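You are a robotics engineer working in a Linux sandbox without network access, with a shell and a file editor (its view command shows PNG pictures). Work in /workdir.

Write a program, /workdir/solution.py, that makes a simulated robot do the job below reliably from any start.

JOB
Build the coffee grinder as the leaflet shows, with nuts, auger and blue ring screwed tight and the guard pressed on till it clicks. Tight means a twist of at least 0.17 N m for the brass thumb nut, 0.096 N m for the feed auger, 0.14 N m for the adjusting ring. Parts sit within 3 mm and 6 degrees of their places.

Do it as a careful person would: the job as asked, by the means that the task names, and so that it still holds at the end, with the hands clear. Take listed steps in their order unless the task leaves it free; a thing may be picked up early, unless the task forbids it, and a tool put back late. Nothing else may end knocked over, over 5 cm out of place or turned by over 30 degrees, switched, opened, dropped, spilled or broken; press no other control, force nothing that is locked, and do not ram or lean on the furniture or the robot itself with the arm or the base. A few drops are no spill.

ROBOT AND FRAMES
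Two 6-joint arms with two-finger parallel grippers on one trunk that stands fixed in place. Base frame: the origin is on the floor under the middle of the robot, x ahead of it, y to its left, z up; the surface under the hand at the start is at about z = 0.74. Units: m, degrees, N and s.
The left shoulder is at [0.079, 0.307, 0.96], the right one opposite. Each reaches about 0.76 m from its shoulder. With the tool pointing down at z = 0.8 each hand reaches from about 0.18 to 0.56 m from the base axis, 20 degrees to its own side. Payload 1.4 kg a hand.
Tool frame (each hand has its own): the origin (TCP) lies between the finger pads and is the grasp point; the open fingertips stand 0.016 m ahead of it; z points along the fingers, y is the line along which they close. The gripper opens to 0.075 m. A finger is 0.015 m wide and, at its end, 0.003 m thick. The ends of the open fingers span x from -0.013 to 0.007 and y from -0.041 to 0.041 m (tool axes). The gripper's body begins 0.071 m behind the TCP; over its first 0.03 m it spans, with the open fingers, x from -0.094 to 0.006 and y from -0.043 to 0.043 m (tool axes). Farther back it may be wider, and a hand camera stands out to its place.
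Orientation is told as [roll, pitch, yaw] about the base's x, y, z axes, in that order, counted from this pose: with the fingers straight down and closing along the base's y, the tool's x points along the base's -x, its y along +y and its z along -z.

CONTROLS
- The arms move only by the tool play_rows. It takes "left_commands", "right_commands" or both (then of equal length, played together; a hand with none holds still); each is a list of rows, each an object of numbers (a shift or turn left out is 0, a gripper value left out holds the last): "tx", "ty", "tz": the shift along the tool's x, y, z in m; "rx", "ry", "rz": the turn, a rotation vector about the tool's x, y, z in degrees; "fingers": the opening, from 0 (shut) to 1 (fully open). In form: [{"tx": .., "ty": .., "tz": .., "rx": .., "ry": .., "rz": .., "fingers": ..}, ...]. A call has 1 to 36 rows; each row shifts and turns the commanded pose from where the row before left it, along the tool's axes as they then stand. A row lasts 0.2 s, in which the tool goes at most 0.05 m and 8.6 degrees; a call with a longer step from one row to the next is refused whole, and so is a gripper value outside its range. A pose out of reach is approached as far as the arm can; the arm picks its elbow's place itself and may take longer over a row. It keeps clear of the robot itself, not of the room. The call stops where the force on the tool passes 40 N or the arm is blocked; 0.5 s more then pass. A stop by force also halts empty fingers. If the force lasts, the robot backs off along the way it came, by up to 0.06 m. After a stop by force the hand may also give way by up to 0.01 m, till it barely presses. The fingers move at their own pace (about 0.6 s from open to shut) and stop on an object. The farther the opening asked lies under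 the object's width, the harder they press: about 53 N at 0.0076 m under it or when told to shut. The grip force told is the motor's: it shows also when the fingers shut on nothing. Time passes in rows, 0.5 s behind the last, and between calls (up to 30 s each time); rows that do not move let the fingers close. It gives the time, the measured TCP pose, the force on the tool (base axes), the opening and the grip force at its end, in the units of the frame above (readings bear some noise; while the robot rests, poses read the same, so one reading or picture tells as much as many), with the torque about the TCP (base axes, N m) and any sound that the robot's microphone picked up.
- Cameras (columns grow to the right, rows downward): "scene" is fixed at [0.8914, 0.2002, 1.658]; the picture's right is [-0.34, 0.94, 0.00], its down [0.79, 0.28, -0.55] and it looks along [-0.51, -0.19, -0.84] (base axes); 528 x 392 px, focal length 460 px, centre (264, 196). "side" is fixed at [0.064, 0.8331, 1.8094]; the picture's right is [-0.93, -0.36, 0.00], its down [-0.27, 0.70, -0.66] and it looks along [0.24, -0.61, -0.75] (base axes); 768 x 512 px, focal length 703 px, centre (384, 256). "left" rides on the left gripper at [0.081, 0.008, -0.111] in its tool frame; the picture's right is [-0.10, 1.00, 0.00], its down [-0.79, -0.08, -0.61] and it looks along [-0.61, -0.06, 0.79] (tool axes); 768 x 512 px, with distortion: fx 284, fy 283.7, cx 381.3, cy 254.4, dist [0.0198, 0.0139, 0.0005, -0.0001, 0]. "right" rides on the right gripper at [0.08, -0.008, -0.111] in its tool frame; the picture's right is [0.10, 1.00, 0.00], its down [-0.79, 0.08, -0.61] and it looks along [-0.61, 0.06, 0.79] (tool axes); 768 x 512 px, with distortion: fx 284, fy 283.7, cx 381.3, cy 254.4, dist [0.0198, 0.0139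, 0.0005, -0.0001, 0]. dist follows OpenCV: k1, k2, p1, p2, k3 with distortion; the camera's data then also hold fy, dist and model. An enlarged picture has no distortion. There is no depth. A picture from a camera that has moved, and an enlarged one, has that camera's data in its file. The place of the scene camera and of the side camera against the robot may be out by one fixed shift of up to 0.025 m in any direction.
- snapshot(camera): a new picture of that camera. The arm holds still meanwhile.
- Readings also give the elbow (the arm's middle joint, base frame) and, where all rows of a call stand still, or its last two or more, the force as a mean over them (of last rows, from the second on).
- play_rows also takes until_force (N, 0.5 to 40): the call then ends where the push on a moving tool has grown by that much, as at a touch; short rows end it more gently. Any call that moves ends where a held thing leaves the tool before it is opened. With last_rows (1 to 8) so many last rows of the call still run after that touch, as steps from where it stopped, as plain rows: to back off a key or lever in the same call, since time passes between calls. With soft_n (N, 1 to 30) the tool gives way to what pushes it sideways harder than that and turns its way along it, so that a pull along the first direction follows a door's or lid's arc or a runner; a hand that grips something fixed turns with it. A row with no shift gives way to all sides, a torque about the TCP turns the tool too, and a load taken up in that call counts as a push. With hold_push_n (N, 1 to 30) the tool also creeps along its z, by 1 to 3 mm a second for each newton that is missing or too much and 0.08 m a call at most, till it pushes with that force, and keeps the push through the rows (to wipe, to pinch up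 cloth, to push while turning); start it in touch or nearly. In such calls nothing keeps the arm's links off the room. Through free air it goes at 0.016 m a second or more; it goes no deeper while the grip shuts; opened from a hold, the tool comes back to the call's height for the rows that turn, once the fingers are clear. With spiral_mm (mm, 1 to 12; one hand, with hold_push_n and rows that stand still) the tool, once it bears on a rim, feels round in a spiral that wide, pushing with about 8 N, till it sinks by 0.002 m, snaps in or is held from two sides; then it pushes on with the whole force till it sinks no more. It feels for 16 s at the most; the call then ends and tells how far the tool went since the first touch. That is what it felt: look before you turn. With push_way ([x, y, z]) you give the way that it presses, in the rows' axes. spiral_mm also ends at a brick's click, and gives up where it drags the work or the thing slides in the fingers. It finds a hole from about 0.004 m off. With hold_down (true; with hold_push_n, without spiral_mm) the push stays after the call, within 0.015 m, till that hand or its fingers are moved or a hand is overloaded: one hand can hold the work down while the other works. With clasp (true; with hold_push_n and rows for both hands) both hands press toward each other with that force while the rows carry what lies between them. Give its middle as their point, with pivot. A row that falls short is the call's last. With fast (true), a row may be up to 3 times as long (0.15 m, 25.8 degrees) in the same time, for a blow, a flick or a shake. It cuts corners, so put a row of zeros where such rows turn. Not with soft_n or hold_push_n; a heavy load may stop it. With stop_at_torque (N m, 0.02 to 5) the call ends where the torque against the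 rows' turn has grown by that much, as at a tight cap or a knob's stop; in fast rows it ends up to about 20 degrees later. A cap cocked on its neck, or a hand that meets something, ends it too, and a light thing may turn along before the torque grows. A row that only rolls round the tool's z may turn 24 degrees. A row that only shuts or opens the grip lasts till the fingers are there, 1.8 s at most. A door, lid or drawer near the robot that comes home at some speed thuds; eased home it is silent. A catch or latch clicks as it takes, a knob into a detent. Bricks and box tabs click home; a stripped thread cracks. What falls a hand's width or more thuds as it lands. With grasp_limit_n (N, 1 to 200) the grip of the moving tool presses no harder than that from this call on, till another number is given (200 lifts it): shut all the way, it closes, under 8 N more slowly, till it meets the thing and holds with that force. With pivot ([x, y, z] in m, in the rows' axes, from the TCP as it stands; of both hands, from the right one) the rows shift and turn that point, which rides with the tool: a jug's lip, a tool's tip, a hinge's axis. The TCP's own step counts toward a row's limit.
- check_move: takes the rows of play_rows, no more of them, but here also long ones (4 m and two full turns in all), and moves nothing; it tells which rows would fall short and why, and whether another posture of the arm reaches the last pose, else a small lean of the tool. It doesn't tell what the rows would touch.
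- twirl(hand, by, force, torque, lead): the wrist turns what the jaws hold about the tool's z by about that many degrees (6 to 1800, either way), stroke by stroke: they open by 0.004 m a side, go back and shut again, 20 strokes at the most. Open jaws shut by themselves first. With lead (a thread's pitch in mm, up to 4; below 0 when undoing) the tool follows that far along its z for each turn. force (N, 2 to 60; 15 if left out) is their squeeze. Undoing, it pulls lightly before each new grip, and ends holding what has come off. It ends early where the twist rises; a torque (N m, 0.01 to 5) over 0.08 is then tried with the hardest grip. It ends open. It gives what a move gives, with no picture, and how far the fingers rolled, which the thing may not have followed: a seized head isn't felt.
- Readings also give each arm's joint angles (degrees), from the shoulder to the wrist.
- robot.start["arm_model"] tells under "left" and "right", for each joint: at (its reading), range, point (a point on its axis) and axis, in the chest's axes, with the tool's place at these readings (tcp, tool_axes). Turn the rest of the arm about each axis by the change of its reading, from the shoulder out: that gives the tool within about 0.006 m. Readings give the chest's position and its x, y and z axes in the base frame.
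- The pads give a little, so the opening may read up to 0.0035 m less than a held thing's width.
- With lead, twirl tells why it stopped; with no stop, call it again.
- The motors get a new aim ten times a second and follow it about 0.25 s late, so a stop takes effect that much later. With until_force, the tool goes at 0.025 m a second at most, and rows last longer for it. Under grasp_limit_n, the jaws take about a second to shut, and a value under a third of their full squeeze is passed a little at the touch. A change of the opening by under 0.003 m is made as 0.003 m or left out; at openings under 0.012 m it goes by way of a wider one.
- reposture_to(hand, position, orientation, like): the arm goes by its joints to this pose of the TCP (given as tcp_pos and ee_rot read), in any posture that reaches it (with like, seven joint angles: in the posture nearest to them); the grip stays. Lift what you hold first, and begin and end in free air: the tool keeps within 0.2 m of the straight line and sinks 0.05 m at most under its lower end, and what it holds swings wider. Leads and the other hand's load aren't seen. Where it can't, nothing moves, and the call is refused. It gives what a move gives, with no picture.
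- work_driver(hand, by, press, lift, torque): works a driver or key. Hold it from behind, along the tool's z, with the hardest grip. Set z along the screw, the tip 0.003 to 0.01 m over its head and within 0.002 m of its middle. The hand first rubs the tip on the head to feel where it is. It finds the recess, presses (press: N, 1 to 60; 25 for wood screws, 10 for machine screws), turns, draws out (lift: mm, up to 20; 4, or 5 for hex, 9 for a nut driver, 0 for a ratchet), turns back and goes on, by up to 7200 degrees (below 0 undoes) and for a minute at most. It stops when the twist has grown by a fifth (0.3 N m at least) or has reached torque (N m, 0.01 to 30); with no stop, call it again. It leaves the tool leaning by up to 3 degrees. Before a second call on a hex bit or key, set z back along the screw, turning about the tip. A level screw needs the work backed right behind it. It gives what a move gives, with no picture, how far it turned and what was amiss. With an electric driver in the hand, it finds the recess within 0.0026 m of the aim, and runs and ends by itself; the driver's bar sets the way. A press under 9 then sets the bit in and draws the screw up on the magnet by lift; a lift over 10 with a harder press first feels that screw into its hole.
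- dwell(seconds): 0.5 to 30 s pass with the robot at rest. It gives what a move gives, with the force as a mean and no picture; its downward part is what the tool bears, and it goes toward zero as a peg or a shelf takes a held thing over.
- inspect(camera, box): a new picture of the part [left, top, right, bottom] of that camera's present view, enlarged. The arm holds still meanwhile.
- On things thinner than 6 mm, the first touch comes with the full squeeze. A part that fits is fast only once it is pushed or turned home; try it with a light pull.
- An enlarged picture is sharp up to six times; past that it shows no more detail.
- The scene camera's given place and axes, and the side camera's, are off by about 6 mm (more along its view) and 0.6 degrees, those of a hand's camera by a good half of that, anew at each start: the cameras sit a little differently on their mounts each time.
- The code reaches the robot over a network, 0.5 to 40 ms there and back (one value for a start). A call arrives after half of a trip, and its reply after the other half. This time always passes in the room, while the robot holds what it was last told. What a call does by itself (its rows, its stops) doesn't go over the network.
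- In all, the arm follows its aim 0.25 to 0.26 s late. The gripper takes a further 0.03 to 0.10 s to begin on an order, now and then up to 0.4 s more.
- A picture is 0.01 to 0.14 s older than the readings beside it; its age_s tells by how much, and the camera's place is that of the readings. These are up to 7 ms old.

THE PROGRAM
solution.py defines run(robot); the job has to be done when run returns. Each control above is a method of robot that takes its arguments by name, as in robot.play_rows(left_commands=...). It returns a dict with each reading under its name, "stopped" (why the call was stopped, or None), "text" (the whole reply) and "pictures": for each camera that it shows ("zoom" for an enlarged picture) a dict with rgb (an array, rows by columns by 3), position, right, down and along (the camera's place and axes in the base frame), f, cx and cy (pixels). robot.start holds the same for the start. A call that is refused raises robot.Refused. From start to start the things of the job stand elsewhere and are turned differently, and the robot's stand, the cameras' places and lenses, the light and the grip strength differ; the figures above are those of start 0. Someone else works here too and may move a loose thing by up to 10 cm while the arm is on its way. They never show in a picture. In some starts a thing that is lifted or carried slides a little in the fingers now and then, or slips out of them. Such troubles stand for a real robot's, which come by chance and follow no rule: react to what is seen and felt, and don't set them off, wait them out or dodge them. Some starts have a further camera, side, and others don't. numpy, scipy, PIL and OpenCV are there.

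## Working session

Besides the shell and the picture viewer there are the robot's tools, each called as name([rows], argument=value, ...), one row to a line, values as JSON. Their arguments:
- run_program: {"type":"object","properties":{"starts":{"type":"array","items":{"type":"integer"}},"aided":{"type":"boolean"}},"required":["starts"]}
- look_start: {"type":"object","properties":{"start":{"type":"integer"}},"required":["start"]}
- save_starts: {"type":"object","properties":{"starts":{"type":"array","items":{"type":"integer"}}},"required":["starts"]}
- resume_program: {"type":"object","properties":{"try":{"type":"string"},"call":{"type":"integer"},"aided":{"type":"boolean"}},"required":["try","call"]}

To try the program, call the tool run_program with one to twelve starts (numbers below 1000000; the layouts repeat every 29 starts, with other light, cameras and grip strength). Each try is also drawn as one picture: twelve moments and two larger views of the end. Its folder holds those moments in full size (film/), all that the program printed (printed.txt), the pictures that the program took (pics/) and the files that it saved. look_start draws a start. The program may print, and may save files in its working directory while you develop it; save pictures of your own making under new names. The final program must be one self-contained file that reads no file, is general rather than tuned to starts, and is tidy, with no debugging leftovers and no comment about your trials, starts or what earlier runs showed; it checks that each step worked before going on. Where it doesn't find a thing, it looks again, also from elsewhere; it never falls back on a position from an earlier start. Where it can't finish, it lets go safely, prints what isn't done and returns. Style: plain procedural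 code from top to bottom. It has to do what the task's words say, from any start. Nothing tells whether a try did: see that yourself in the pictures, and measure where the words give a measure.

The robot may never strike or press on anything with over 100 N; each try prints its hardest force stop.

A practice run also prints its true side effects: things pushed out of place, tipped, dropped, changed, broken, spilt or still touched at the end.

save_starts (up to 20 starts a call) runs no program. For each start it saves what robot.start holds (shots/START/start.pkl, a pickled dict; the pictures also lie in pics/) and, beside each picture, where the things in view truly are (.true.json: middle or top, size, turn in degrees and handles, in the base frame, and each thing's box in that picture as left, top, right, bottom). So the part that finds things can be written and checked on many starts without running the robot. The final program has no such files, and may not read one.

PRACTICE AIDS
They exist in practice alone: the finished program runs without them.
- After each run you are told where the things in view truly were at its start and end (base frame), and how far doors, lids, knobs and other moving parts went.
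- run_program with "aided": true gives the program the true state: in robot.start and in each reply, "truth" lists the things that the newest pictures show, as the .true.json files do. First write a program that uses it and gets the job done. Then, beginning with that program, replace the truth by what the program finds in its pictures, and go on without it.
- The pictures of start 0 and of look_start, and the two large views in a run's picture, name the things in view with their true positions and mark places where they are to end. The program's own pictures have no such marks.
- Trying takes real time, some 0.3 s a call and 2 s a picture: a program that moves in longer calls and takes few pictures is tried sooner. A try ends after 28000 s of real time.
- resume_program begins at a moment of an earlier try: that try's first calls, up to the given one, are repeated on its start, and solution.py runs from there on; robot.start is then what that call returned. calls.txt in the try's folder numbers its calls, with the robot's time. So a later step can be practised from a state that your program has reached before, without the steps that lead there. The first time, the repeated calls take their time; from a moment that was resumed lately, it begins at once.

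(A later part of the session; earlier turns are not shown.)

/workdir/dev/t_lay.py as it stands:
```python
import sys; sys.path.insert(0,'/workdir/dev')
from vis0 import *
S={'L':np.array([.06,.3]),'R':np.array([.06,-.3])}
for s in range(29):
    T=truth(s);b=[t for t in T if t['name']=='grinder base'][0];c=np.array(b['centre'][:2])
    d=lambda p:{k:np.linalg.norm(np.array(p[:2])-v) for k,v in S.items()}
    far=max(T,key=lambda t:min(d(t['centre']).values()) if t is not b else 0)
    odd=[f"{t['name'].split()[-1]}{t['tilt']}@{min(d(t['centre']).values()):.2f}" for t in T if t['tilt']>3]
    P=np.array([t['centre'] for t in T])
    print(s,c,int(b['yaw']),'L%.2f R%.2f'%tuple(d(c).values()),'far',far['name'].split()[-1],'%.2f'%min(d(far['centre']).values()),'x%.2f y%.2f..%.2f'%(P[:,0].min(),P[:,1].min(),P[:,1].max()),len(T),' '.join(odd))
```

```bash
cd /workdir && cat src/50_plan.py src/60_look.py
```

```text
# ---------------------------------------------------------------- getting about

def things():
    held = [arm.held for arm in job.arms]
    return [item for item in job.things if item not in held]


def other(arm):
    return job.arms[arm is job.arms[0]]


def floor_under(points):
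    """The height of the tallest thing within a finger's length of each point."""
    floor = np.full(points.shape[:-1], BOARD + 20 * MM)
    for item in things():
        top = (item.kind.hull[::5] @ item.pose[2, :3]).max() + item.pose[2, 3]
        floor = np.maximum(floor, top - 2 * np.maximum(flat_length(points - centre_of(item)) - item.kind.radius - 0.03, 0))
    return floor


def hand_points(arm, pose):
    points = gripper_corners(arm.opening)
    if arm.held:
        points = np.concatenate([points, carried(arm.held.grasp, arm.held.kind.hull[::15])])
    return carried(pose, points)


def headroom(arm, pose):
    points = hand_points(arm, pose)
    return np.min(points[:, 2] - floor_under(points))


def arm_points(arm, joints):
    pose, points, _ = chain(arm, joints)
    return np.concatenate([hand_points(arm, pose), points[3:], [(points[2] + points[3]) / 2]])


def arms_apart(arm, joints, rival_joints):
    return np.linalg.norm(arm_points(arm, joints)[:, None] - arm_points(other(arm), rival_joints), axis=-1).min()


def park(arm):
    travel(arm, tool_pose([0.25, arm.side * 0.42, 0.95], 0), polite=False, pace=2)


def travel(arm, goal, opening=None, polite=True, pace=1):
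    """Goes to a pose by the joints, with the shoulder raising the hand over all that lies between."""
    start, end = true_joints(arm), joint_path(arm, [goal])[0]
    path = np.linspace(start, end, 9)
    for joints in path:
        for _ in range(8):
            pose, points, _ = chain(arm, joints)
            missing = 18 * MM - headroom(arm, pose)
            if missing < 2 * MM:
                break
            joints[1] -= missing / flat_length(pose[:3, 3] - points[1])
    if polite and min(arms_apart(arm, joints, true_joints(other(arm))) for joints in [*path, end]) < 0.09:
        park(other(arm))
    follow(arm, [*path, end], opening, learn=True, pace=pace)


def viewpoint(arm, point, yaw, distance, leans=(20, 30, 10, 40, 0, 50)):
    """A pose with the fingers pointing at point, as nearly along yaw (from the arm's own bearing) as can be had."""
    for extra in (0, 0.04, 0.09):
        for share in (1, 0.7, 0.4, 0):
            for lean in leans:
                pose = tool_pose(point, bearing(arm, point) + share * yaw, lean * DEG) @ frame(None, -UP * (distance + extra))
                if postures(arm, pose)[1] > 0 and headroom(arm, pose) > 10 * MM:
                    return pose
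    raise Failed("the %s hand finds no place to look from" % arm.name)


# ---------------------------------------------------------------- choosing grasps

SPINS = np.arange(0, 360, 5) * DEG
LEANS = np.arange(-125, 126, 5) * DEG
GRASP_TURNS = np.array([[tool_pose([0, 0, 0], spin, lean) for lean in LEANS] for spin in SPINS])
BITES = (7 * MM, 5 * MM, 3 * MM, 1.5 * MM)
SPARE = 9 * MM
HOVER = 5 * MM


def grasp_table(kind):
    """Tool poses in a part's axes by grip, spin and lean; each grip's width and how little it is liked."""
    table, widths, dislike = [], [], []
    for rank, grip in enumerate(kind.grips):
        for bite in BITES:
            table.append(GRASP_TURNS.copy())
            table[-1][..., :3, 3] = grip[:3] - GRASP_TURNS[..., :3, 2] * (TIP - bite)
            widths.append(grip[3])
            dislike.append(2 * min(rank, 2) + 4 * MM / bite)
    return np.array(table), widths, np.array(dislike)


def strain(arm, poses, width, rise):
    """What it costs to stand at each pose and to rise from it; infinite where that can't be done."""
    cost = np.full(poses.shape[:-2], np.inf)
    down = poses[..., 2, 2] < -0.4
    poses = poses[down]
    lowest = (poses[:, 2, :3] @ gripper_corners(width + SPARE).T + poses[:, 2, 3:]
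             - np.tile([0, 0, 2, 8, 8, 8, 8, 8, 8, 8], 2) * MM).min(1)
    joints, room = postures(arm, poses)
    room = np.minimum(room, postures(arm, frame(None, UP * rise) @ poses)[1])
    own = (np.arccos(np.clip(-poses[:, 2, 2], -1, 1)) / (30 * DEG)) ** 2 + ((joints[:, 4] - np.pi / 2) / (25 * DEG)) ** 2
    own += (joints[:, 5] / (80 * DEG)) ** 2 + 1.5 * np.exp(-room.clip(0) / (8 * DEG)) + 0.8 * poses[:, 2, 0]
    cost[down] = np.where((room > 0) & (lowest > ground_height(poses[:, :3, 3]) + 1 * MM), own, np.inf)
    return cost


def cloud_near(point, skip):
    clouds = [carried(item.pose, item.kind.hull) for item in things()
              if item is not skip and flat_length(centre_of(item) - point) < 0.16 + item.kind.radius]
    cloud = np.concatenate(clouds + [[UP * 9]])
    return cloud[(flat_length(cloud - point) < 0.06) | (np.arange(len(cloud)) % 3 == 0)]


def room_at(pose, opening, cloud):
    return clearance([gripper(pose, opening)], cloud).min()


def cramp(pose, width, cloud, own):
    """What the nearness of other things adds to a pick's cost."""
    room = np.inf
    for rise, spare in ((0, SPARE), (0, 2 * MM), (8 * MM, SPARE), (22 * MM, SPARE)):
        at = shifted(pose, UP * rise)
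        room = min(room, room_at(at, width + spare, own) + (1 if rise or spare == SPARE else 4) * MM)
        if room > 1.5 * MM:
            room = min(room, room_at(at, width + spare, cloud))
        if room < 1.5 * MM:
            return np.inf
    return 3 * np.exp(-(room - 1.5 * MM) / (1.5 * MM))


def stop_height(pose, width, cloud, most):
    """How far above its seat a part has to be let go for the fingers to keep clear."""
    def clear(stop):
        return all(room_at(shifted(pose, UP * (stop + rise)), width + spare, cloud) > 1 * MM
                   for rise, spare in ((0, 5 * MM), (0, 0), (6 * MM, 5 * MM), (20 * MM, 5 * MM)))

    if clear(0):
        return 0.0
    if most <= 0 or not clear(most):
        return np.inf
    low, high = 0.0, most
    while high - low > 0.7 * MM:
        low, high = (low, (low + high) / 2) if clear((low + high) / 2) else ((low + high) / 2, high)
    return high


def plan_with(arm, item, goal, entry, slants, bound):
    """The arm's best way to take a thing to goal, which it may reach turned as its folds allow, and slanted."""
    kind, folds = item.kind, item.kind.folds or len(SPINS)
    table, widths, dislike = grasp_table(kind)
    picks, places = item.pose @ table, goal @ table
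    pick = np.array([strain(arm, poses, width, 30 * MM) for poses, width in zip(picks, widths)]) + dislike[:, None, None]
    if not np.isfinite(pick).any():
        return None
    place = np.array([strain(arm, poses, width, entry + 20 * MM) for poses, width in zip(places, widths)])
    for bad_arm, bad in item.refused:
        if bad_arm is arm:
            pick += 4 * (dot(picks[..., :3, 0], bad[:3, 0]) > 0.94)
    own, around, there = carried(item.pose, kind.hull), cloud_near(centre_of(item), item), cloud_near(goal[:3, 3], item)
    picked, stops, best = set(), {}, None
    for _ in range(1500):
        best_pick, best_place = [costs.reshape(len(table), folds, -1, len(LEANS)).min(1) for costs in (pick, place)]
        total = np.array([best_pick + np.roll(best_place, -step, 2) + abs(step) for step in slants])
        which, grip, spin, lean = np.unravel_index(total.argmin(), total.shape)
        if total.min() >= bound:
            break
        period, end_lean = len(SPINS) // folds, (lean + slants[which]) % len(LEANS)
        start = grip, spin + period * pick[grip, spin::period, lean].argmin(), lean
        end = grip, spin + period * place[grip, spin::period, end_lean].argmin(), end_lean
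        before = pick[start] + place[end]
        if start not in picked:
            picked.add(start)
            pick[start] += cramp(picks[start], widths[grip], around, own)
        if end not in stops and np.isfinite(pick[start]):
            stops[end] = stop_height(places[end], widths[grip], there, entry - 3 * MM)
            place[end] += 1.2 * np.sqrt(stops[end] / (20 * MM))
        cost = total.min() + pick[start] + place[end] - before
        if cost < bound:
            bound = cost - 0.8
            best = Record(arm=arm, cost=cost, pick=picks[start], place=places[end], width=widths[grip],
                          stop=stops[end], grasp=inverse(table[start]))
    return best


def plan(item, goal, entry=0.0, slants=(0,)):
    best = None
    for arm in sorted(job.arms, key=lambda arm: span(arm, centre_of(item))):
        best = plan_with(arm, item, goal, entry, slants, best.cost if best else np.inf) or best
    return best


# ---------------------------------------------------------------- looking

SURVEY = [(0.32, 0.44, 0.93, 10, -5, 0), (0.45, 0.48, 0.92, 75, 10, 0), (0.47, 0.42, 0.93, -20, 15, 14),
          (0.47, 0.32, 0.93, 85, 0, -10), (0.56, 0.30, 0.92, 5, 28, -10), (0.52, 0.13, 0.92, 25, 25, 5),
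          (0.45, 0.20, 0.93, -90, 0, 0), (0.42, 0.04, 0.92, -45, 10, 15), (0.38, 0.08, 0.93, 50, 0, 0),
          (0.29, 0.18, 0.91, 15, -18, -10)]


def tour(arm):
    """Pictures of the arm's half of the table from many sides."""
    views = []
    for x, y, z, yaw, lean, roll in SURVEY:
        travel(arm, tool_pose([x, arm.side * y, z], arm.side * yaw * DEG, lean * DEG, arm.side * roll * DEG), pace=2)
        views.append(look(arm))
    park(arm)
    return views


def survey():
    """Finds the arms' true geometry, the boards, the base and the parts."""
    views = [arm.lens for arm in job.arms]
    for arm in job.arms:
        park(arm)
    for arm in job.arms:
        views += tour(arm)
        seat_camera(arm, [view for view in views if view.arm is arm])
    pairs = matched_rays(views)
    calibrate(views, pairs)
    map_ground(views)
    job.base = thing(BASE, find_base(views).pose)
    job.base.seat = np.eye(4)
    job.things.append(job.base)
    find_parts(views, (CHAMBER, GUARD, CARRIER, RING, GASKET, PADDLE, GEAR, BURR))
    recalibrate(views, pairs)
    find_parts(views, (NUT, CONE, WASHER, AUGER, SPRING))


def ball(centre, radius):
    return centre + unit(np.random.default_rng(0).normal(size=(60, 3))) * radius


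def solids_of(items):
    return [solid for item in items for solid in placed(item.kind.solids, item.pose)]


def fine_grains(kind):
    return (2, 1.2, 0.7, 0.45) if kind.radius > 35 * MM else (1.2, 0.7, 0.4, 0.25)


def study(item):
    """Looks at a loose part closely from two sides. Tells how well the pictures bear it out."""
    kind, centre, views = item.kind, centre_of(item), []
    arm = min(job.arms, key=lambda arm: span(arm, centre))
    yaws = np.array([-40, 40]) * DEG
    for yaw in yaws[::-1] if arm.side * arm.joints[5] < 0 else yaws:
        travel(arm, viewpoint(arm, centre, yaw, 0.06 + 0.8 * kind.radius), OPEN, pace=2)
        views.append(look_at(arm, ball(centre, extent(kind) + 16 * MM)))
    return recognise(item, views)


def recognise(item, views):
    """Finds from close pictures where a loose part is and how it lies."""
    kind, centre, grains = item.kind, centre_of(item), fine_grains(item.kind)
    scans = scan(kind, edge_patches(views, centre, extent(kind) + 10 * MM, grains[1] * MM), centre, 8 * MM)
    poses, spread = [item.pose], LYING_ANYHOW if kind.tilts else LYING_FLAT
    for tilt in (0, *kind.tilts):
        poses += [pose for _, pose in scans if abs(slant(pose) - tilt * DEG) < DEG][:2 if tilt else 1]
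    best = best_fit(kind, poses, views, grains, spread, slack=0.7 * MM)
    if kind in (NUT, AUGER):
        flipped = best.pose @ turned(np.eye(4), [np.pi, 0, 0], kind.middle)
        best = best_fit(kind, [best.pose, flipped], views, grains, spread, slack=0.7 * MM)
    item.pose = best.pose
    return rating(kind, best, views)


def built():
    return [item for item in job.things if item.seat is not None]


def move_base(pose):
    for item in built():
        item.pose = pose @ item.seat


def fit_assembly(view, point, cover):
    """Where a picture shows the base with what is built on it."""
    solids = [solid for item in built() for solid in placed(item.kind.solids, item.seat)]
    start = frame(turn(UP * heading(job.base.pose[:, 0])), [*job.base.pose[:2, 3], TABLE])
    spread = (4 * MM, 4 * MM, 1 * MM, 0.3 * DEG, 0.3 * DEG, 2 * DEG)
    start = slid(solids, start, view, point, 0.12, 14 * MM, cover)
    sight = point - view.pose[:3, 3]
    start = shifted(start, sight * (TABLE - start[2, 3]) / sight[2] * (sight[2] < -0.6 * norm(sight)))
    return fit(solids, start, [view], 0.16, (1.2, 0.6), spread, cover, slack=0.01 * MM)


def watch(arm, point):
    """Lets the other hand look on from its own side."""
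    watcher = other(arm)
    for distance in (0.27, 0.33, 0.4):
        pose = viewpoint(watcher, point, -watcher.side * 25 * DEG, distance, (45, 35, 55, 25))
        if arms_apart(watcher, joint_path(watcher, [pose])[0], true_joints(arm)) > 0.1:
            break
    if angle_between(hand_pose(watcher)[:3, 2], point - hand_pose(watcher)[:3, 3]) > 14 * DEG or watcher.opening < 0.07:
        travel(watcher, pose, OPEN, polite=False, pace=2)


def two_views(arm, point, radius):
    """Pictures of the work by both hands, made to agree on the assembly. Tells also what covers the work in them."""
    hand = hand_pose(arm)
    cover = [gripper(hand, arm.opening)] + (placed(arm.held.kind.solids, hand @ arm.held.grasp) if arm.held else [])
    views = [look_at(eye, ball(point, radius)) for eye in (arm, other(arm))]
    for view in views:
        found = fit_assembly(view, point, cover)
        view.score = found.score
        if view.arm is arm:
            move_base(found.pose)
        else:
            change = job.base.pose @ inverse(found.pose)
            view.pose, view.hand = change @ view.pose, change @ view.hand
    return views


def sight_held(arm):
    """Finds how a part that hangs over its seat sits in the fingers, and where the seat is."""
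    item, kind = arm.held, arm.held.kind
    views = two_views(arm, carried(hand_pose(arm) @ item.grasp, -UP * 12 * MM), max(kind.radius + 10 * MM, 45 * MM))
    to_tool = inverse(views[0].hand)
    local = [altered(view, pose=to_tool @ view.pose, hand=to_tool @ view.hand) for view in views]
    cover = [gripper(np.eye(4), arm.opening)] + placed(solids_of(built()), to_tool)
    spread = (2.5 * MM, 0.6 * MM, 2.5 * MM, 2 * DEG, 6 * DEG, 3 * DEG)
    found = fit(kind.solids, item.grasp, local, extent(kind) + kind.height / 2, fine_grains(kind), spread, cover, 0.15 * MM)
    item.grasp = found.pose
    return found.score


def sight_seated(arm, item, seat, expected, highest):
    """Finds how far over its seat a part stands on its pin, and how clearly the pictures show it there."""
    kind = item.kind
    spin = heading((inverse(seat) @ item.pose)[:, 0]) * bool(kind.folds)
    place, item.seat = inverse(job.base.pose) @ seat @ frame(turn(UP * spin)), None
    views = two_views(arm, seat[:3, 3] + kind.middle, max(kind.radius + 10 * MM, 45 * MM))
    cover = [gripper(hand_pose(arm), arm.opening)] + solids_of(built())
    spread, found = (0.25 * MM, 0.25 * MM, 1.5 * MM, 1.5 * DEG, 1.5 * DEG, 2 * DEG), []
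    for heights in ([expected], np.arange(0, max(highest, 0) + 2.4 * MM, 2.5 * MM)):
        poses = [shifted(job.base.pose @ place, UP * height) for height in heights]
        found.append(best_fit(kind, poses, views, fine_grains(kind)[1:], spread, cover, 0.15 * MM))
    best = found[int(found[1].score > found[0].score + 0.06)]
    item.pose, item.seat = best.pose, inverse(job.base.pose) @ best.pose
    return item.seat[2, 3] - place[2, 3], best.score
```

```bash
cd /workdir && cat src/70_work.py dev/devkit.py dev/x4.py
```

```text
# ---------------------------------------------------------------- handling parts

def seat_of(kind, number):
    """Where a part belongs, going by the part that it rests on."""
    host = {SPRING: CHAMBER, CARRIER: CHAMBER, BURR: CARRIER, RING: CARRIER, GASKET: RING, GUARD: RING}.get(kind)
    if host is None:
        return job.base.pose @ kind.seats[number]
    under = parts_of(host)[0].seat
    under = frame(turn(UP * heading(under[:, 0])), under[:3, 3])
    return job.base.pose @ under @ inverse(host.seats[0]) @ kind.seats[number]


def take(item, way):
    arm, kind = way.arm, item.kind
    grasp, over = way.grasp, UP * (kind.height + 8 * MM)
    travel(arm, shifted(way.pick, UP * 25 * MM), way.width + SPARE, pace=2)
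    view = look_at(arm, ball(centre_of(item), extent(kind) + 16 * MM))
    spread = (3 * MM, 3 * MM, 0.3 * MM, 1 * DEG, 1 * DEG, 2 * DEG)
    found = fit(kind.solids, item.pose, [view], extent(kind) + kind.height / 2, fine_grains(kind), spread, slack=0.05 * MM)
    if found.score < 0.15:
        raise Failed("the %s isn't under the hand" % kind.name)
    item.pose = found.pose
    pick = item.pose @ inverse(grasp)
    glide(arm, shifted(pick, UP * 8 * MM), learn=True)
    settle(arm, shifted(pick, UP * 8 * MM), UP * TIP, tolerance(1.5, 5, 2.5, 3), 2)
    glide(arm, pick)
    settle(arm, pick, UP * TIP, tolerance(1.8, 0.9, 3, 3), 3)
    set_fingers(arm, 0, kind.squeeze)
    if abs(arm.opening - way.width + 1 * MM) > 3.5 * MM and kind is not GASKET:
        raise Failed("the fingers missed the %s" % kind.name)
    item.grasp = inverse(hand_pose(arm)) @ item.pose
    item.grasp[1, 3] = grasp[1, 3]
    arm.held = item
    glide(arm, shifted(hand_pose(arm), UP * 28 * MM))


def lined_up(arm, seat):
    """The tool's pose that puts the held part on seat with the least turn."""
    item = arm.held
    spin = heading((inverse(seat) @ hand_pose(arm) @ item.grasp)[:, 0])
    if item.kind.folds:
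        spin -= wrap(spin, 2 * np.pi / item.kind.folds)
    return seat @ frame(turn(UP * spin)) @ inverse(item.grasp)


def height_over(arm, seat):
    return (hand_pose(arm) @ arm.held.grasp)[2, 3] - seat[2, 3]


def shoulder_sink(arm, point):
    """How a point of the tool moves for each radian that the shoulder alone lets it down."""
    pose, points, axes = chain(arm, true_joints(arm))
    return cross(axes[1], carried(pose, point) - points[1])


def sink(arm, point, depth):
    """Lets the hand down, or up, by the shoulder alone, as far as it goes without force."""
    end = carried(hand_pose(arm), point)[2] - depth
    for more in np.array([0, 1.5, 3]) * MM * np.sign(depth):
        left = carried(hand_pose(arm), point)[2] - end
        if left * np.sign(depth) < 2.5 * MM or (more > 0 and arm.force[2] > 4):
            return
        follow(arm, [true_joints(arm) + np.eye(6)[1] * (left + more) / -shoulder_sink(arm, point)[2]])


def aim_over(arm, seat):
    """Sets the part where the shoulder alone will lower it onto its pin."""
    kind, foot = arm.held.kind, arm.held.grasp[:3, 3]
    slope = shoulder_sink(arm, foot)
    slope /= -slope[2]
    shear = np.eye(6)
    shear[:2, 2] = slope[:2]
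    goal = shifted(lined_up(arm, seat), UP * (kind.entry - 1 * MM) - slope * (HOVER + 1 * MM))
    spin = np.clip(0.6 * MM / kind.radius / DEG, 0, 3) if kind.folds else 20
    return settle(arm, goal, foot, tolerance(0.65, 3, 2, spin) @ shear, 8)


def enter(arm, number):
    """Gets the held part onto its pin or into its bore."""
    item, kind = arm.held, arm.held.kind
    for aside in (0, 0, 1, 1j, -1, -1j):
        if sight_held(arm) < 0.12:
            raise Failed("the %s isn't seen in the fingers" % kind.name)
        seat = seat_of(kind, number)
        aim_over(arm, shifted(seat, np.array([aside.real, aside.imag, 0]) * MM))
        sink(arm, item.grasp[:3, 3], height_over(arm, seat) - kind.entry + 7 * MM)
        if height_over(arm, seat) < kind.entry - 2.4 * MM:
            return seat
        sink(arm, item.grasp[:3, 3], -HOVER - 2 * MM)
    raise Failed("the %s doesn't go onto its place" % kind.name)


def let_go(arm, width):
    item = arm.held
    item.pose, arm.held = hand_pose(arm) @ item.grasp, None
    follow(arm, [true_joints(arm)])
    set_fingers(arm, width + 5 * MM)
    return item


def bring(item, way, number):
    arm, kind = way.arm, item.kind
    travel(arm, shifted(way.place @ way.grasp @ inverse(item.grasp), UP * (kind.entry + 9 * MM)), pace=1.5)
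    watch(arm, way.place[:3, 3] + UP * kind.entry / 2)
    return enter(arm, number)


def withdraw(arm):
    top = max(carried(item.pose, item.kind.hull)[:, 2].max() for item in built())
    hand = hand_pose(arm)
    glide(arm, shifted(hand, UP * max(top + 22 * MM - hand[2, 3], 25 * MM)), pace=1.5)
    set_fingers(arm, OPEN)


def lower_on(arm, way, seat):
    item = arm.held
    glide(arm, shifted(lined_up(arm, seat), UP * (way.stop - 1 * MM * (way.stop == 0))))
    let_go(arm, way.width)
    drop = item.pose[2, 3] - seat[2, 3]
    say("drop", mm(drop), state(arm))
    item.pose = shifted(item.pose, -UP * drop)
    withdraw(arm)
    return sight_seated(arm, item, seat, 0, max(drop, 0) + 3 * MM)


def stroke_plan(item, low):
    """The longest run of tool poses, clockwise round a seated part, along which the fingers can hold it."""
    table, widths, dislike = grasp_table(item.kind)
    cloud, best = cloud_near(low, item), None
    for arm in sorted(job.arms, key=lambda arm: span(arm, low)):
        for poses, width, extra in zip(frame(None, low) @ table[:3], widths, dislike):
            cost = strain(arm, poses, width, item.kind.entry + 10 * MM)
            for lean in np.flatnonzero((LEANS > -1 * DEG) & (LEANS < 51 * DEG)):
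                run = []
                for spin in range(2 * len(SPINS), 0, -1):
                    pose = poses[spin % len(SPINS), lean]
                    fits = np.isfinite(cost[spin % len(SPINS), lean]) and room_at(pose, width + 7 * MM, cloud) > 2 * MM
                    run = run + [pose] if fits else []
                    merit = min(len(run), 42) - 4 * extra - LEANS[lean] / (5 * DEG) - 20 * span(arm, low)
                    if len(run) > 3 and (best is None or merit > best.merit):
                        best = Record(arm=arm, merit=merit, poses=run, width=width, low=low)
    if best is None:
        raise Failed("no hand can turn the %s" % item.kind.name)
    return best


def tighten(arm, item, axis):
    """With a firm grip, turns on in small steps until the wrist bears well over the twist that is asked for."""
    set_fingers(arm, 0, 40)
    start, joints, aim = hand_pose(arm), true_joints(arm), arm.aim.copy()
    for angle in np.arange(3, 64, 4) * DEG:
        send(arm, [aim + joint_path(arm, [turned(start, -UP * angle, axis)])[0] - joints])
        wound = (abs(arm.aim[5] - arm.joints[5]) - arm.lag[:, 5].mean()) * STIFFNESS[5]
        if (arm.torque[2] + wound) / 2 > 1.5 * item.kind.tight + 0.08:
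            return True
    return False


def screw(item, number):
    """Screws a part down by light strokes, whose slip spares the thread, and then tightens it."""
    kind, seat = item.kind, seat_of(item.kind, number)
    run = stroke_plan(item, seat[:3, 3])
    arm, wide, height = run.arm, run.width + 10 * MM, item.pose[2, 3] - seat[2, 3]
    travel(arm, shifted(run.poses[0], UP * (height + 25 * MM)), wide, pace=2)
    watch(arm, seat[:3, 3])
    height, _ = sight_seated(arm, item, seat, height, kind.entry)
    for stroke in range(1, 30):
        seat = seat_of(kind, number)
        poses = [shifted(pose, seat[:3, 3] - run.low + UP * max(height, 0)) for pose in run.poses]
        path = joint_path(arm, poses)
        if stroke == 1:
            glide(arm, poses[0], learn=True)
        else:
            follow(arm, path[:np.argmin(np.abs(path[:, 5] - true_joints(arm)[5])) + 1][::-1], learn=True, pace=2.9)
        settle(arm, poses[0], UP * TIP, tolerance(2.2, 1.6, 5, 10), 2)
        set_fingers(arm, 0, kind.stroke_grip)
        met = follow(arm, path, push=-UP * 2, pace=2, stop_at_torque=0.07)
        say("  stroke",stroke,met,state(arm),mm((hand_pose(arm)@frame(None,UP*9*MM))[:3,3]-seat[:3,3]),(arm.aim-arm.joints)[5]/DEG)
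        set_fingers(arm, wide)
        height -= kind.pitch * len(poses) / len(SPINS)
        if met or stroke % 4 == 0:
            follow(arm, path[:np.argmin(np.abs(path[:, 5] - true_joints(arm)[5])) + 1][::-1], learn=True, pace=2.9)
            height, _ = sight_seated(arm, item, seat, max(height, 0), max(height, 0) + 3 * MM)
            if met and height < 9 * MM:
                return run, height
    raise Failed("the %s doesn't screw down" % kind.name)

import pickle, time, sys, os, glob, json, functools, traceback
np.set_printoptions(precision=2,suppress=True,linewidth=170)
KINDS={k.name:k for k in [TRAY,BASE]+LEAFLET}
def start_number(): return int(os.getcwd().split('start')[-1].split('_')[0])
class Proxy:
    def __init__(s,robot,calls=0): s.r=robot;s.calls=calls;s.Refused=robot.Refused;s.start=robot.start
    def __getattr__(s,name):
        def call(**k):
            out=getattr(s.r,name)(**k);s.calls+=1
            if 'clock' in out:
                odd=[l for l in out['text'].split('\n') if not any(l.startswith(w) for w in ('clock','left_','right_','chest'))and l.strip()]
                if out['stopped'] or any(w in out['text'] for w in ('click','thud','crack','reach','sound')): say('  !!',out['stopped'],*odd)
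            return out
        return call
T0=time.time()
def say(*a): print('%d t%.0f r%.0f'%(job.robot.calls,job.reply['clock'],time.time()-T0),*a,flush=True)
class Pk(pickle.Pickler):
    def persistent_id(s,o):
        if isinstance(o,Record) and KINDS.get(getattr(o,'name',0)) is o: return ('kind',o.name)
        if isinstance(o,Proxy) or (isinstance(o,np.ndarray) and o.ndim>=2 and o.shape[:2]==(512,768)): return ('none',0)
    def reducer_override(s,o):
        return (dict,(),None,None,iter([('__rec',1),*vars(o).items()])) if isinstance(o,Record) else NotImplemented
class Un(pickle.Unpickler):
    def persistent_load(s,p): return KINDS[p[1]] if p[0]=='kind' else None
def revive(o,memo):
    if id(o) in memo: return memo[id(o)]
    if isinstance(o,dict) and o.get('__rec'):
        r=memo[id(o)]=Record();vars(r).update({k:revive(v,memo) for k,v in o.items() if k!='__rec'});return r
    if isinstance(o,(list,tuple)): return type(o)(revive(v,memo) for v in o)
    if isinstance(o,dict): return {k:revive(v,memo) for k,v in o.items()}
    return o
def thaw(f): raw=Un(f).load();return revive(raw,{})
def checkpoint(tag=''):
    job.reply={k:v for k,v in job.reply.items() if k!='pictures'}
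    with open('ck%d.pkl'%job.robot.calls,'wb') as f: Pk(f).dump(job)
    say('CHECKPOINT',tag)
def restore(robot,run,call):
    vars(job).update(vars(thaw(open(f'/workdir/runs/{run}/ck{call}.pkl','rb'))));job.robot=Proxy(robot,call)
    for a in job.arms: a.lag=a.lag if a.lag.ndim==2 else LAG.copy()
def begin(robot):
    job.robot=Proxy(robot); job.arms=[make_arm(h,robot.start) for h in ('right','left')];job.things=[]
    take_readings(robot.start)
    for a in job.arms: a.lens=make_view(a,robot.start['pictures'][a.name]);a.aim=a.joints.copy()
def mm(v): return np.round(np.asarray(v)/MM,1)
def rel(P,Q):
    e=inverse(Q)@P;return '%s tilt %.1f spin %.1f'%(mm(e[:3,3]),slant(e)/DEG,heading(e[:,0])/DEG)
def describe(P):
    if P is None: return 'NONE'
    f=lambda T:'l%d r%d y%d'%(np.arcsin(-T[2,0])/DEG,np.arcsin(T[2,1])/DEG,wrap(heading(-T[:,0])-bearing(P.arm,T[:3,3]))/DEG)
    return '%s c%.1f [%s]->[%s] stop %.0f w%.0f g%s'%(P.arm.name[0],P.cost,f(P.pick),f(P.place),P.stop/MM,P.width/MM,np.round(P.grasp[:3,3]/MM))
def state(a): return 'F %s T %s open %.1f grip %.0f'%(a.force,a.torque,a.opening/MM,job.reply[a.name+'_grip_force'])
def wrap_log(name,after,before=None):
    f=globals()[name]
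    @functools.wraps(f)
    def g(*a,**k):
        b=before(*a,**k) if before else None
        out=f(*a,**k);after(out,b,*a,**k);return out
    globals()[name]=g
def draw(view,groups,size=384):
    im=(255*(view.rgb/255.)**0.7).astype(np.uint8)
    for solids,cover,col in groups:
        p,w=outline(solids,view.pose[:3,3],1.2*MM,cover)
        for q in pixels_of(view,p): cv2.circle(im,tuple(np.int32(np.clip(q,-5000,5000)*16)),20,col,-1,cv2.LINE_AA,4)
    return im
RECENT=[]
def _view(out,b,*a,**k):
    out.call=job.robot.calls;RECENT.append(out);del RECENT[:-3]
wrap_log('make_view',_view)
def snap(tag,n,item,pose,others=True):
    views=RECENT[-n:];own=placed(item.kind.solids,pose);rest=solids_of([i for i in built() if i is not item]) if others else []
    hands=[gripper(hand_pose(a),a.opening) for a in job.arms] if others else []
    ims=[draw(v,[(own,rest+hands,(255,0,0))]+([(rest,own+hands,(0,255,255))] if rest else [])) for v in views]
    os.makedirs('ov',exist_ok=True);name='ov/%03d_%s_%s'%(job.robot.calls,tag,item.kind.name.replace(' ','')[-8:])
    cv2.imwrite(name+'.jpg',np.hstack(ims)[...,::-1],[1,88])
    with open(name+'.pkl','wb') as f: Pk(f).dump(Record(png=[cv2.imencode('.jpg',v.rgb,[1,97,cv2.IMWRITE_JPEG_SAMPLING_FACTOR,cv2.IMWRITE_JPEG_SAMPLING_FACTOR_444])[1] for v in views],views=views,item=item,pose=pose,things=job.things,arms=job.arms,boards=job.boards,base=job.base))
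def _study(out,b,item): say('study',item.kind.name,'%.2f'%out,'moved',mm(centre_of(item)-b),'at',mm(centre_of(item)),'tilt %.0f'%(slant(item.pose)/DEG));snap('study',2,item,item.pose,False)
wrap_log('study',_study,lambda item:centre_of(item))
def _held(out,b,arm):
    it=arm.held;say(' held %.2f'%out,'views',np.array([v.score for v in RECENT[-2:]]),'grasp change',mm(it.grasp[:3,3]-b[0][:3,3]),turn_vector(it.grasp[:3,:3]@b[0][:3,:3].T)/DEG,'base',rel(job.base.pose,b[1]));snap('held',2,it,hand_pose(arm)@it.grasp)
wrap_log('sight_held',_held,lambda arm:(arm.held.grasp.copy(),job.base.pose.copy()))
def _seated(out,b,arm,item,*a):
    s=min(item.kind.seats,key=lambda s:norm((s-item.seat)[:3,3]));say(' seated',item.kind.name,'h %.1f sc %.2f'%(out[0]/MM,out[1]),np.array([v.score for v in RECENT[-2:]]),rel(item.seat,s));snap('seat',2,item,item.pose)
wrap_log('sight_seated',_seated)
def _settle(out,b,arm,goal,point,*a,**k):
    e=pose_error(goal@frame(None,point),hand_pose(arm)@frame(None,point));say('  settle %d moves'%(job.robot.calls-b[0]),'from',mm(b[1][:3]),'to %.1f'%out,mm(e[:3]),e[3:]/DEG)
wrap_log('settle',_settle,lambda arm,goal,point,*a,**k:(job.robot.calls,pose_error(goal@frame(None,point),hand_pose(arm)@frame(None,point))))
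def _sink(out,b,arm,point,depth,*a,**k): say('  sink',mm(depth),'went',mm(carried(hand_pose(arm),point)-b),state(arm))
wrap_log('sink',_sink,lambda arm,point,*a,**k:carried(hand_pose(arm),point))
wrap_log('set_fingers',lambda out,b,arm,o,*a,**k: o==0 and say('  shut',state(arm)))
wrap_log('plan',lambda out,b,item,*a,**k:say('plan',item.kind.name,describe(out)))
MOVES=[]
def _send(out,b,arm,aims,*a,**k): MOVES.append((job.robot.calls,arm.name,b,arm.aim.copy(),arm.joints.copy(),arm.force,arm.torque,arm.opening,arm.held and arm.held.kind.name))
wrap_log('send',_send,lambda arm,*a,**k:(arm.aim.copy(),arm.joints.copy()))
def finish(): pickle.dump(MOVES,open('moves.pkl','wb'))
def _survey(out,b):
    for a in job.arms: say(a.name,a.offset/DEG,turn_vector(a.stand[:3,:3])/DEG,'lag',(a.lag/DEG).ravel())
    say(*['%s %s t%d r%.2f;'%(i.kind.name,np.int32(centre_of(i)/MM),slant(i.pose)/DEG,getattr(i,'rating',0)) for i in job.things])
wrap_log('survey',_survey)
def simple(kind,number=0,item=None):
    item=item or min([i for i in parts_of(kind) if i.seat is None],key=lambda i:slant(i.pose))
    study(item);way=plan(item,seat_of(kind,number),kind.entry);take(item,way);seat=bring(item,way,number)
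    return item,way,seat
def ramp(item,number,plan_,h,steps):
    seat=seat_of(item.kind,number);arm=plan_.arm
    P=[shifted(p,seat[:3,3]-plan_.low) for p in plan_.poses];glide(arm,P[0]);follow(arm,joint_path(arm,P[:len(P)//3]),learn=True);settle(arm,P[len(P)//3-1],UP*TIP,tolerance(1.5,1.2,3,5),3);set_fingers(arm,0,40)
    start=hand_pose(arm);q0=true_joints(arm);a0=arm.aim.copy();j0=arm.joints.copy()
    for k in steps:
        q=joint_path(arm,[turned(start,-UP*k*DEG,seat[:3,3])])[0];send(arm,[a0+q-q0])
        say('ramp',k,'turned %.1f'%(turn_vector(hand_pose(arm)[:3,:3]@start[:3,:3].T)[2]/DEG),state(arm),'%.1f'%((arm.aim-arm.joints)[5]/DEG))
        if arm.torque[2]>0.6: break
    follow(arm,[true_joints(arm)]);set_fingers(arm,plan_.width+10*MM);withdraw(arm)
def nominal():
    for i in built():
        if i.kind in (WASHER,PADDLE,CONE): i.seat=i.kind.seats[0].copy()
    move_base(job.base.pose)
def run(robot):
    restore(robot,'017_start28',423)
    try:
        for n in range(3):
            item,way,seat=simple(SPRING,n);lower_on(way.arm,way,seat);checkpoint('spring')
        for kind in (CARRIER,BURR):
            item,way,seat=simple(kind);lower_on(way.arm,way,seat);checkpoint(kind.name)
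    except Exception: traceback.print_exc(file=sys.stdout)
    finish()
```

View /workdir/start0/pics/000_side.png

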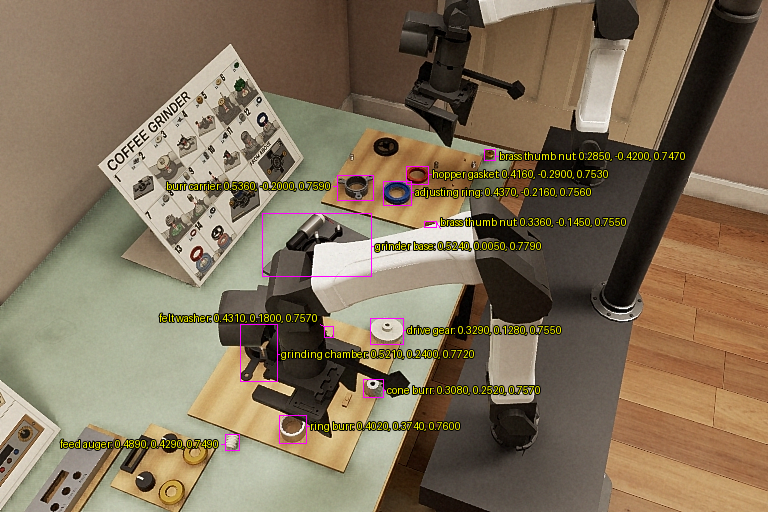

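```bash
cd /workdir && cat runs/018_start28/printed.txt | cut -c1-220 | tail -40; cat dev/ed.py dev/build.py dev/rd.py dev/t_s5.py dev/t_s6.py dev/mock.py; python3 dev/t_lay.py | cut -c1-200
```

```text
427 t715 r276 study short spring 0.44 moved [ 4.   0.3 -1.6] at [ 476.5 -316.3  745.5] tilt 13
427 t715 r276 plan short spring r c4.8 [l22 r0 y68]->[l35 r0 y0] stop 0 w10 g[ 5.  0. 19.]
432 t722 r285   settle 2 moves from [ 4.7 -0.2  2. ] to 1.2 [-1.1  0.2 -4.4] [-0.01  1.05 -0.2 ]
436 t726 r300   settle 3 moves from [-0.2  0.  -2.6] to 2.5 [-0.2  0.8 -2.2] [0.99 1.38 0.46]
437 t728 r303   shut F [ 0.1 -0.8  0.3] T [ 0.01  0.02 -0.01] open 8.5 grip 27
443 t737 r328  held 0.52 views [0.54 0.61] grasp change [ 0.8 -0.3 -1.3] [-0.24 -2.84  0.37] base [-2.9 -1.2 -0.7] tilt 0.5 spin 0.7
451 t751 r352   settle 8 moves from [ 5.1  3.9 -5.5] to 1.9 [-0.3 -0.5 -0.4] [-1.4   3.28 -2.07]
453 t753 r360   sink 12.4 went [ -1.6  -1.6 -13.4] F [-0.3 -0.8  1.1] T [0.01 0.06 0.  ] open 8.5 grip 27
Traceback (most recent call last):
  File "solution.py", line 1828, in run
    item,way,seat=simple(SPRING,n);lower_on(way.arm,way,seat);checkpoint('spring')
                                   ~~~~~~~~^^^^^^^^^^^^^^^^^^
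  File "solution.py", line 1636, in lower_on
    glide(arm, shifted(lined_up(arm, seat), UP * (way.stop - 1 * MM * (way.stop == 0))))
    ~~~~~^^^^^^^^^^^^^^^^^^^^^^^^^^^^^^^^^^^^^^^^^^^^^^^^^^^^^^^^^^^^^^^^^^^^^^^^^^^^^^^
  File "solution.py", line 331, in glide
    path = joint_path(arm, [between(start, goal, share) for share in (0.25, 0.5, 0.75, 1)])
  File "solution.py", line 324, in joint_path
    raise Failed("a move is out of the %s arm's reach" % arm.name)
<run_path>.Failed: a move is out of the right arm's reach
def sub(p,a,b):
    p='/workdir/'+p;s=open(p).read();assert a in s,(p,a);open(p,'w').write(s.replace(a,b))
def cut(p,a,b,new):
    p='/workdir/'+p;s=open(p).read();i=s.index(a);j=s.index(b,i) if b else len(s);open(p,'w').write(s[:i]+new+s[j:])
def add(p,t): open('/workdir/'+p,'a').write(t)
import sys,glob
src=''.join(open(f).read() for f in sorted(glob.glob('/workdir/src/*.py')))
open('/workdir/dev/sol.py','w').write(src)
if len(sys.argv)>1:
    extra=''.join('\n'+open('/workdir/dev/'+a).read() for a in sys.argv[1:] if a!='final')
    open('/workdir/solution.py','w').write(src.rstrip('\n')+'\n'+extra)
"""Access to a run's checkpoints and snaps with the present code."""
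import sys; sys.path.insert(0,'/workdir/dev')
exec(open('/workdir/dev/sol.py').read()+open('/workdir/dev/devkit.py').read().split('RECENT=[]')[0])
from vis0 import mosaic
import vis0
truth=lambda s: vis0.truth(s%29)
def ck(run,call): vars(job).update(vars(thaw(open(f'/workdir/runs/{run}/ck{call}.pkl','rb'))))
def picture(run,call):
    return cv2.imread(glob.glob(f'/workdir/runs/{run}/pics/%03d_*.png'%(call+1))[0])[...,::-1].copy()
def load_snap(pattern):
    f=sorted(glob.glob('/workdir/runs/'+pattern+'*.pkl'))[0];S=thaw(open(f,'rb'));run=f.split('/')[3]
    for v,p in zip(S.views,S.png): v.rgb=cv2.imdecode(p,1)
    job.things,job.arms,job.boards,job.base=S.things,S.arms,S.boards,S.base
    return S
from t_s2 import *
ims=[]
for n in sys.argv[2:]:
  S=load_snap(n);rest=solids_of([i for i in built() if i is not S.item]);hands=[gripper(v.hand,v.opening) for v in S.views] if 'study' not in glob.glob('/workdir/runs/'+n+'*.pkl')[0] else []
  for v in S.views: ims.append(crop(v,carried(S.pose,S.item.kind.middle),extent(S.item.kind)+float(sys.argv[1])*MM,[(placed(S.item.kind.solids,S.pose),rest+hands,(255,0,0)),(rest,hands+placed(S.item.kind.solids,S.pose),(0,255,255))]))
mosaic(ims,4,'v',1)
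from t_s2 import *
for n in ('017_start28/ov/427','016_start28/ov/334','016_start28/ov/302','013_start28/ov/123'):
    S=load_snap(n);t=time.time();r=recognise(S.item,S.views);print(S.item.kind.name,'%.2f'%r,mm(centre_of(S.item)),slant(S.item.pose)/DEG,S.item.pose[:3,2],time.time()-t)
"""Layouts from truth with an ideal robot model, for planning tests."""
from t_d2 import *
def setup(s,base=None):
    S=pickle.load(open(f'/workdir/shots/{s%29}/start.pkl','rb'))
    job.arms=[make_arm(h,S) for h in ('right','left')];take_readings(S)
    T=truth(s);rng=np.random.default_rng(s);job.parts=[];job.clutter=[]
    for t in T:
        k=K[t['name']];P=true_pose(t)
        if t['tilt']>2:
            R=turn(UP*t['yaw']*DEG)@turn([0,t['tilt']*DEG,0]);P=frame(R,np.array(t['centre'])-R@k.middle)
        it=thing(k,P)
        if k is BASE: job.base=it
        else: job.parts.append(it)
    g=lambda k:[p for p in job.parts if p.kind is k][0].pose
    W,Pd=g(WASHER),g(PADDLE);yaw=heading(Pd[:3,3]-W[:3,3])-np.pi/2
    c=job.base.pose[:3,3]
    job.boards=[thing(TRAY,frame(turn(UP*yaw),[*((W+Pd)[:2,3]/2+[0.02,0.06]),TABLE]))]
    R=[p.pose[:3,3] for p in job.parts if p.kind in (CARRIER,RING,GASKET,SPRING,NUT)];R=np.array(R);m=(R.min(0)+R.max(0))/2
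    job.boards.append(thing(TRAY,frame(None,[job.boards[0].pose[0,3],job.boards[0].pose[1,3]-0.54,TABLE])))
    for it in job.parts:
        if it.kind not in (WASHER,PADDLE):
            it.pose[2,3]+=ground_height(centre_of(it))-carried(it.pose,it.kind.hull)[:,2].min()
    for _ in range(99):
        p=job.boards[1].pose[:3,3]+[*rng.uniform(-.11,.11,2),.008]
        if all(flat_length(centre_of(i)-p)>i.kind.radius+0.045 for i in job.parts): break
    job.parts.append(thing(GUARD,frame(None,p)));job.things=[job.base]+job.parts
def describe(P):
    if P is None: return 'NONE'
    f=lambda T:'l%d r%d y%d'%(np.arcsin(-T[2,0])/DEG,np.arcsin(T[2,1])/DEG,wrap(heading(-T[:,0])-bearing(P.arm,T[:3,3]))/DEG)
    return '%s c%.1f [%s]->[%s] stop %.0f w%.0f g%s'%(P.arm.name[0],P.cost,f(P.pick),f(P.place),P.stop/MM,P.width/MM,np.round(P.grasp[:3,3]/MM))
if __name__=='__main__':
  for s in map(int,sys.argv[1:]):
    setup(s);print('layout',s)
    for k in LEAFLET:
        for seat,it in zip(k.seats,[p for p in job.parts if p.kind is k]):
            if len(sys.argv)>4 and k is not CHAMBER: it.pose=job.base.pose@seat;continue
            t=time.time();P=plan(it,job.base.pose@seat,k.entry);print('  %-18s tilt %3d %s %.1fs'%(k.name,slant(it.pose)/DEG,describe(P),time.time()-t));it.pose=job.base.pose@seat
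0 [0.524 0.005] -103 L0.55 R0.56 far spring 0.52 x0.28 y-0.42..0.43 16 gear12@0.32 auger90@0.45
1 [0.568 0.041] 82 L0.57 R0.61 far spring 0.62 x0.41 y-0.33..0.47 16 burr18@0.55 nut7@0.39 auger90@0.38
2 [ 0.605 -0.014] 15 L0.63 R0.62 far spring 0.62 x0.38 y-0.41..0.38 16 gear12@0.42 burr19@0.57 nut46@0.46
3 [ 0.51  -0.004] -134 L0.54 R0.54 far nut 0.57 x0.34 y-0.41..0.40 16 spring90@0.30 spring90@0.31
4 [0.5   0.062] -5 L0.50 R0.57 far carrier 0.55 x0.33 y-0.35..0.44 16 spring90@0.27
5 [0.483 0.006] -101 L0.52 R0.52 far spring 0.56 x0.35 y-0.40..0.41 16 
6 [0.637 0.057] -175 L0.63 R0.68 far carrier 0.60 x0.39 y-0.37..0.47 16 burr18@0.38 nut16@0.33 auger90@0.38
7 [0.51  0.004] -91 L0.54 R0.54 far carrier 0.54 x0.34 y-0.39..0.42 16 nut52@0.28
8 [0.452 0.056] -1 L0.46 R0.53 far carrier 0.50 x0.29 y-0.34..0.45 16 gear14@0.33 auger90@0.24
9 [0.511 0.036] -9 L0.52 R0.56 far spring 0.61 x0.33 y-0.33..0.42 16 burr19@0.46 nut51@0.32
10 [ 0.619 -0.02 ] 173 L0.64 R0.63 far spring 0.62 x0.39 y-0.38..0.32 16 nut48@0.35
11 [0.565 0.043] 24 L0.57 R0.61 far spring 0.57 x0.37 y-0.33..0.47 16 burr20@0.35
12 [ 0.612 -0.039] -16 L0.65 R0.61 far chamber 0.62 x0.43 y-0.44..0.33 16 gear15@0.42 nut41@0.39
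13 [0.464 0.116] 178 L0.44 R0.58 far carrier 0.54 x0.28 y-0.22..0.52 16 gear15@0.29 spring90@0.40 nut90@0.29 nut43@0.37
14 [0.52  0.092] 173 L0.50 R0.60 far spring 0.60 x0.34 y-0.28..0.53 16 burr18@0.29 auger90@0.53
15 [0.556 0.096] -96 L0.54 R0.63 far carrier 0.60 x0.38 y-0.23..0.51 16 burr17@0.38 nut4@0.36
16 [0.528 0.102] -80 L0.51 R0.62 far burr 0.57 x0.33 y-0.30..0.51 16 burr27@0.57 nut17@0.38 nut90@0.34
17 [ 0.545 -0.048] -91 L0.60 R0.55 far spring 0.65 x0.39 y-0.44..0.30 16 nut16@0.33
18 [ 0.603 -0.03 ] -170 L0.64 R0.61 far carrier 0.59 x0.39 y-0.43..0.34 16 nut58@0.35
19 [0.499 0.118] -13 L0.48 R0.61 far carrier 0.56 x0.34 y-0.30..0.52 16 spring90@0.45
20 [0.515 0.063] -18 L0.51 R0.58 far spring 0.52 x0.28 y-0.35..0.46 16 burr18@0.24 nut16@0.51
21 [0.546 0.041] 2 L0.55 R0.59 far carrier 0.60 x0.38 y-0.37..0.43 16 burr20@0.45 nut51@0.33 nut90@0.47 auger90@0.35
22 [0.578 0.044] -6 L0.58 R0.62 far nut 0.67 x0.43 y-0.35..0.47 16 gear15@0.41 burr18@0.38 spring90@0.41
23 [0.434 0.003] -9 L0.48 R0.48 far chamber 0.49 x0.28 y-0.42..0.39 16 
24 [0.519 0.005] 65 L0.55 R0.55 far auger 0.51 x0.28 y-0.37..0.35 16 burr17@0.23
25 [0.491 0.156] -81 L0.45 R0.63 far spring 0.54 x0.29 y-0.27..0.50 16 
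26 [ 0.443 -0.005] -165 L0.49 R0.48 far carrier 0.49 x0.29 y-0.39..0.41 16 burr24@0.26
27 [0.516 0.045] -51 L0.52 R0.57 far nut 0.57 x0.35 y-0.33..0.47 16 gear14@0.30
28 [0.494 0.11 ] -99 L0.47 R0.60 far carrier 0.52 x0.30 y-0.32..0.53 16 nut51@0.36 auger90@0.34
```

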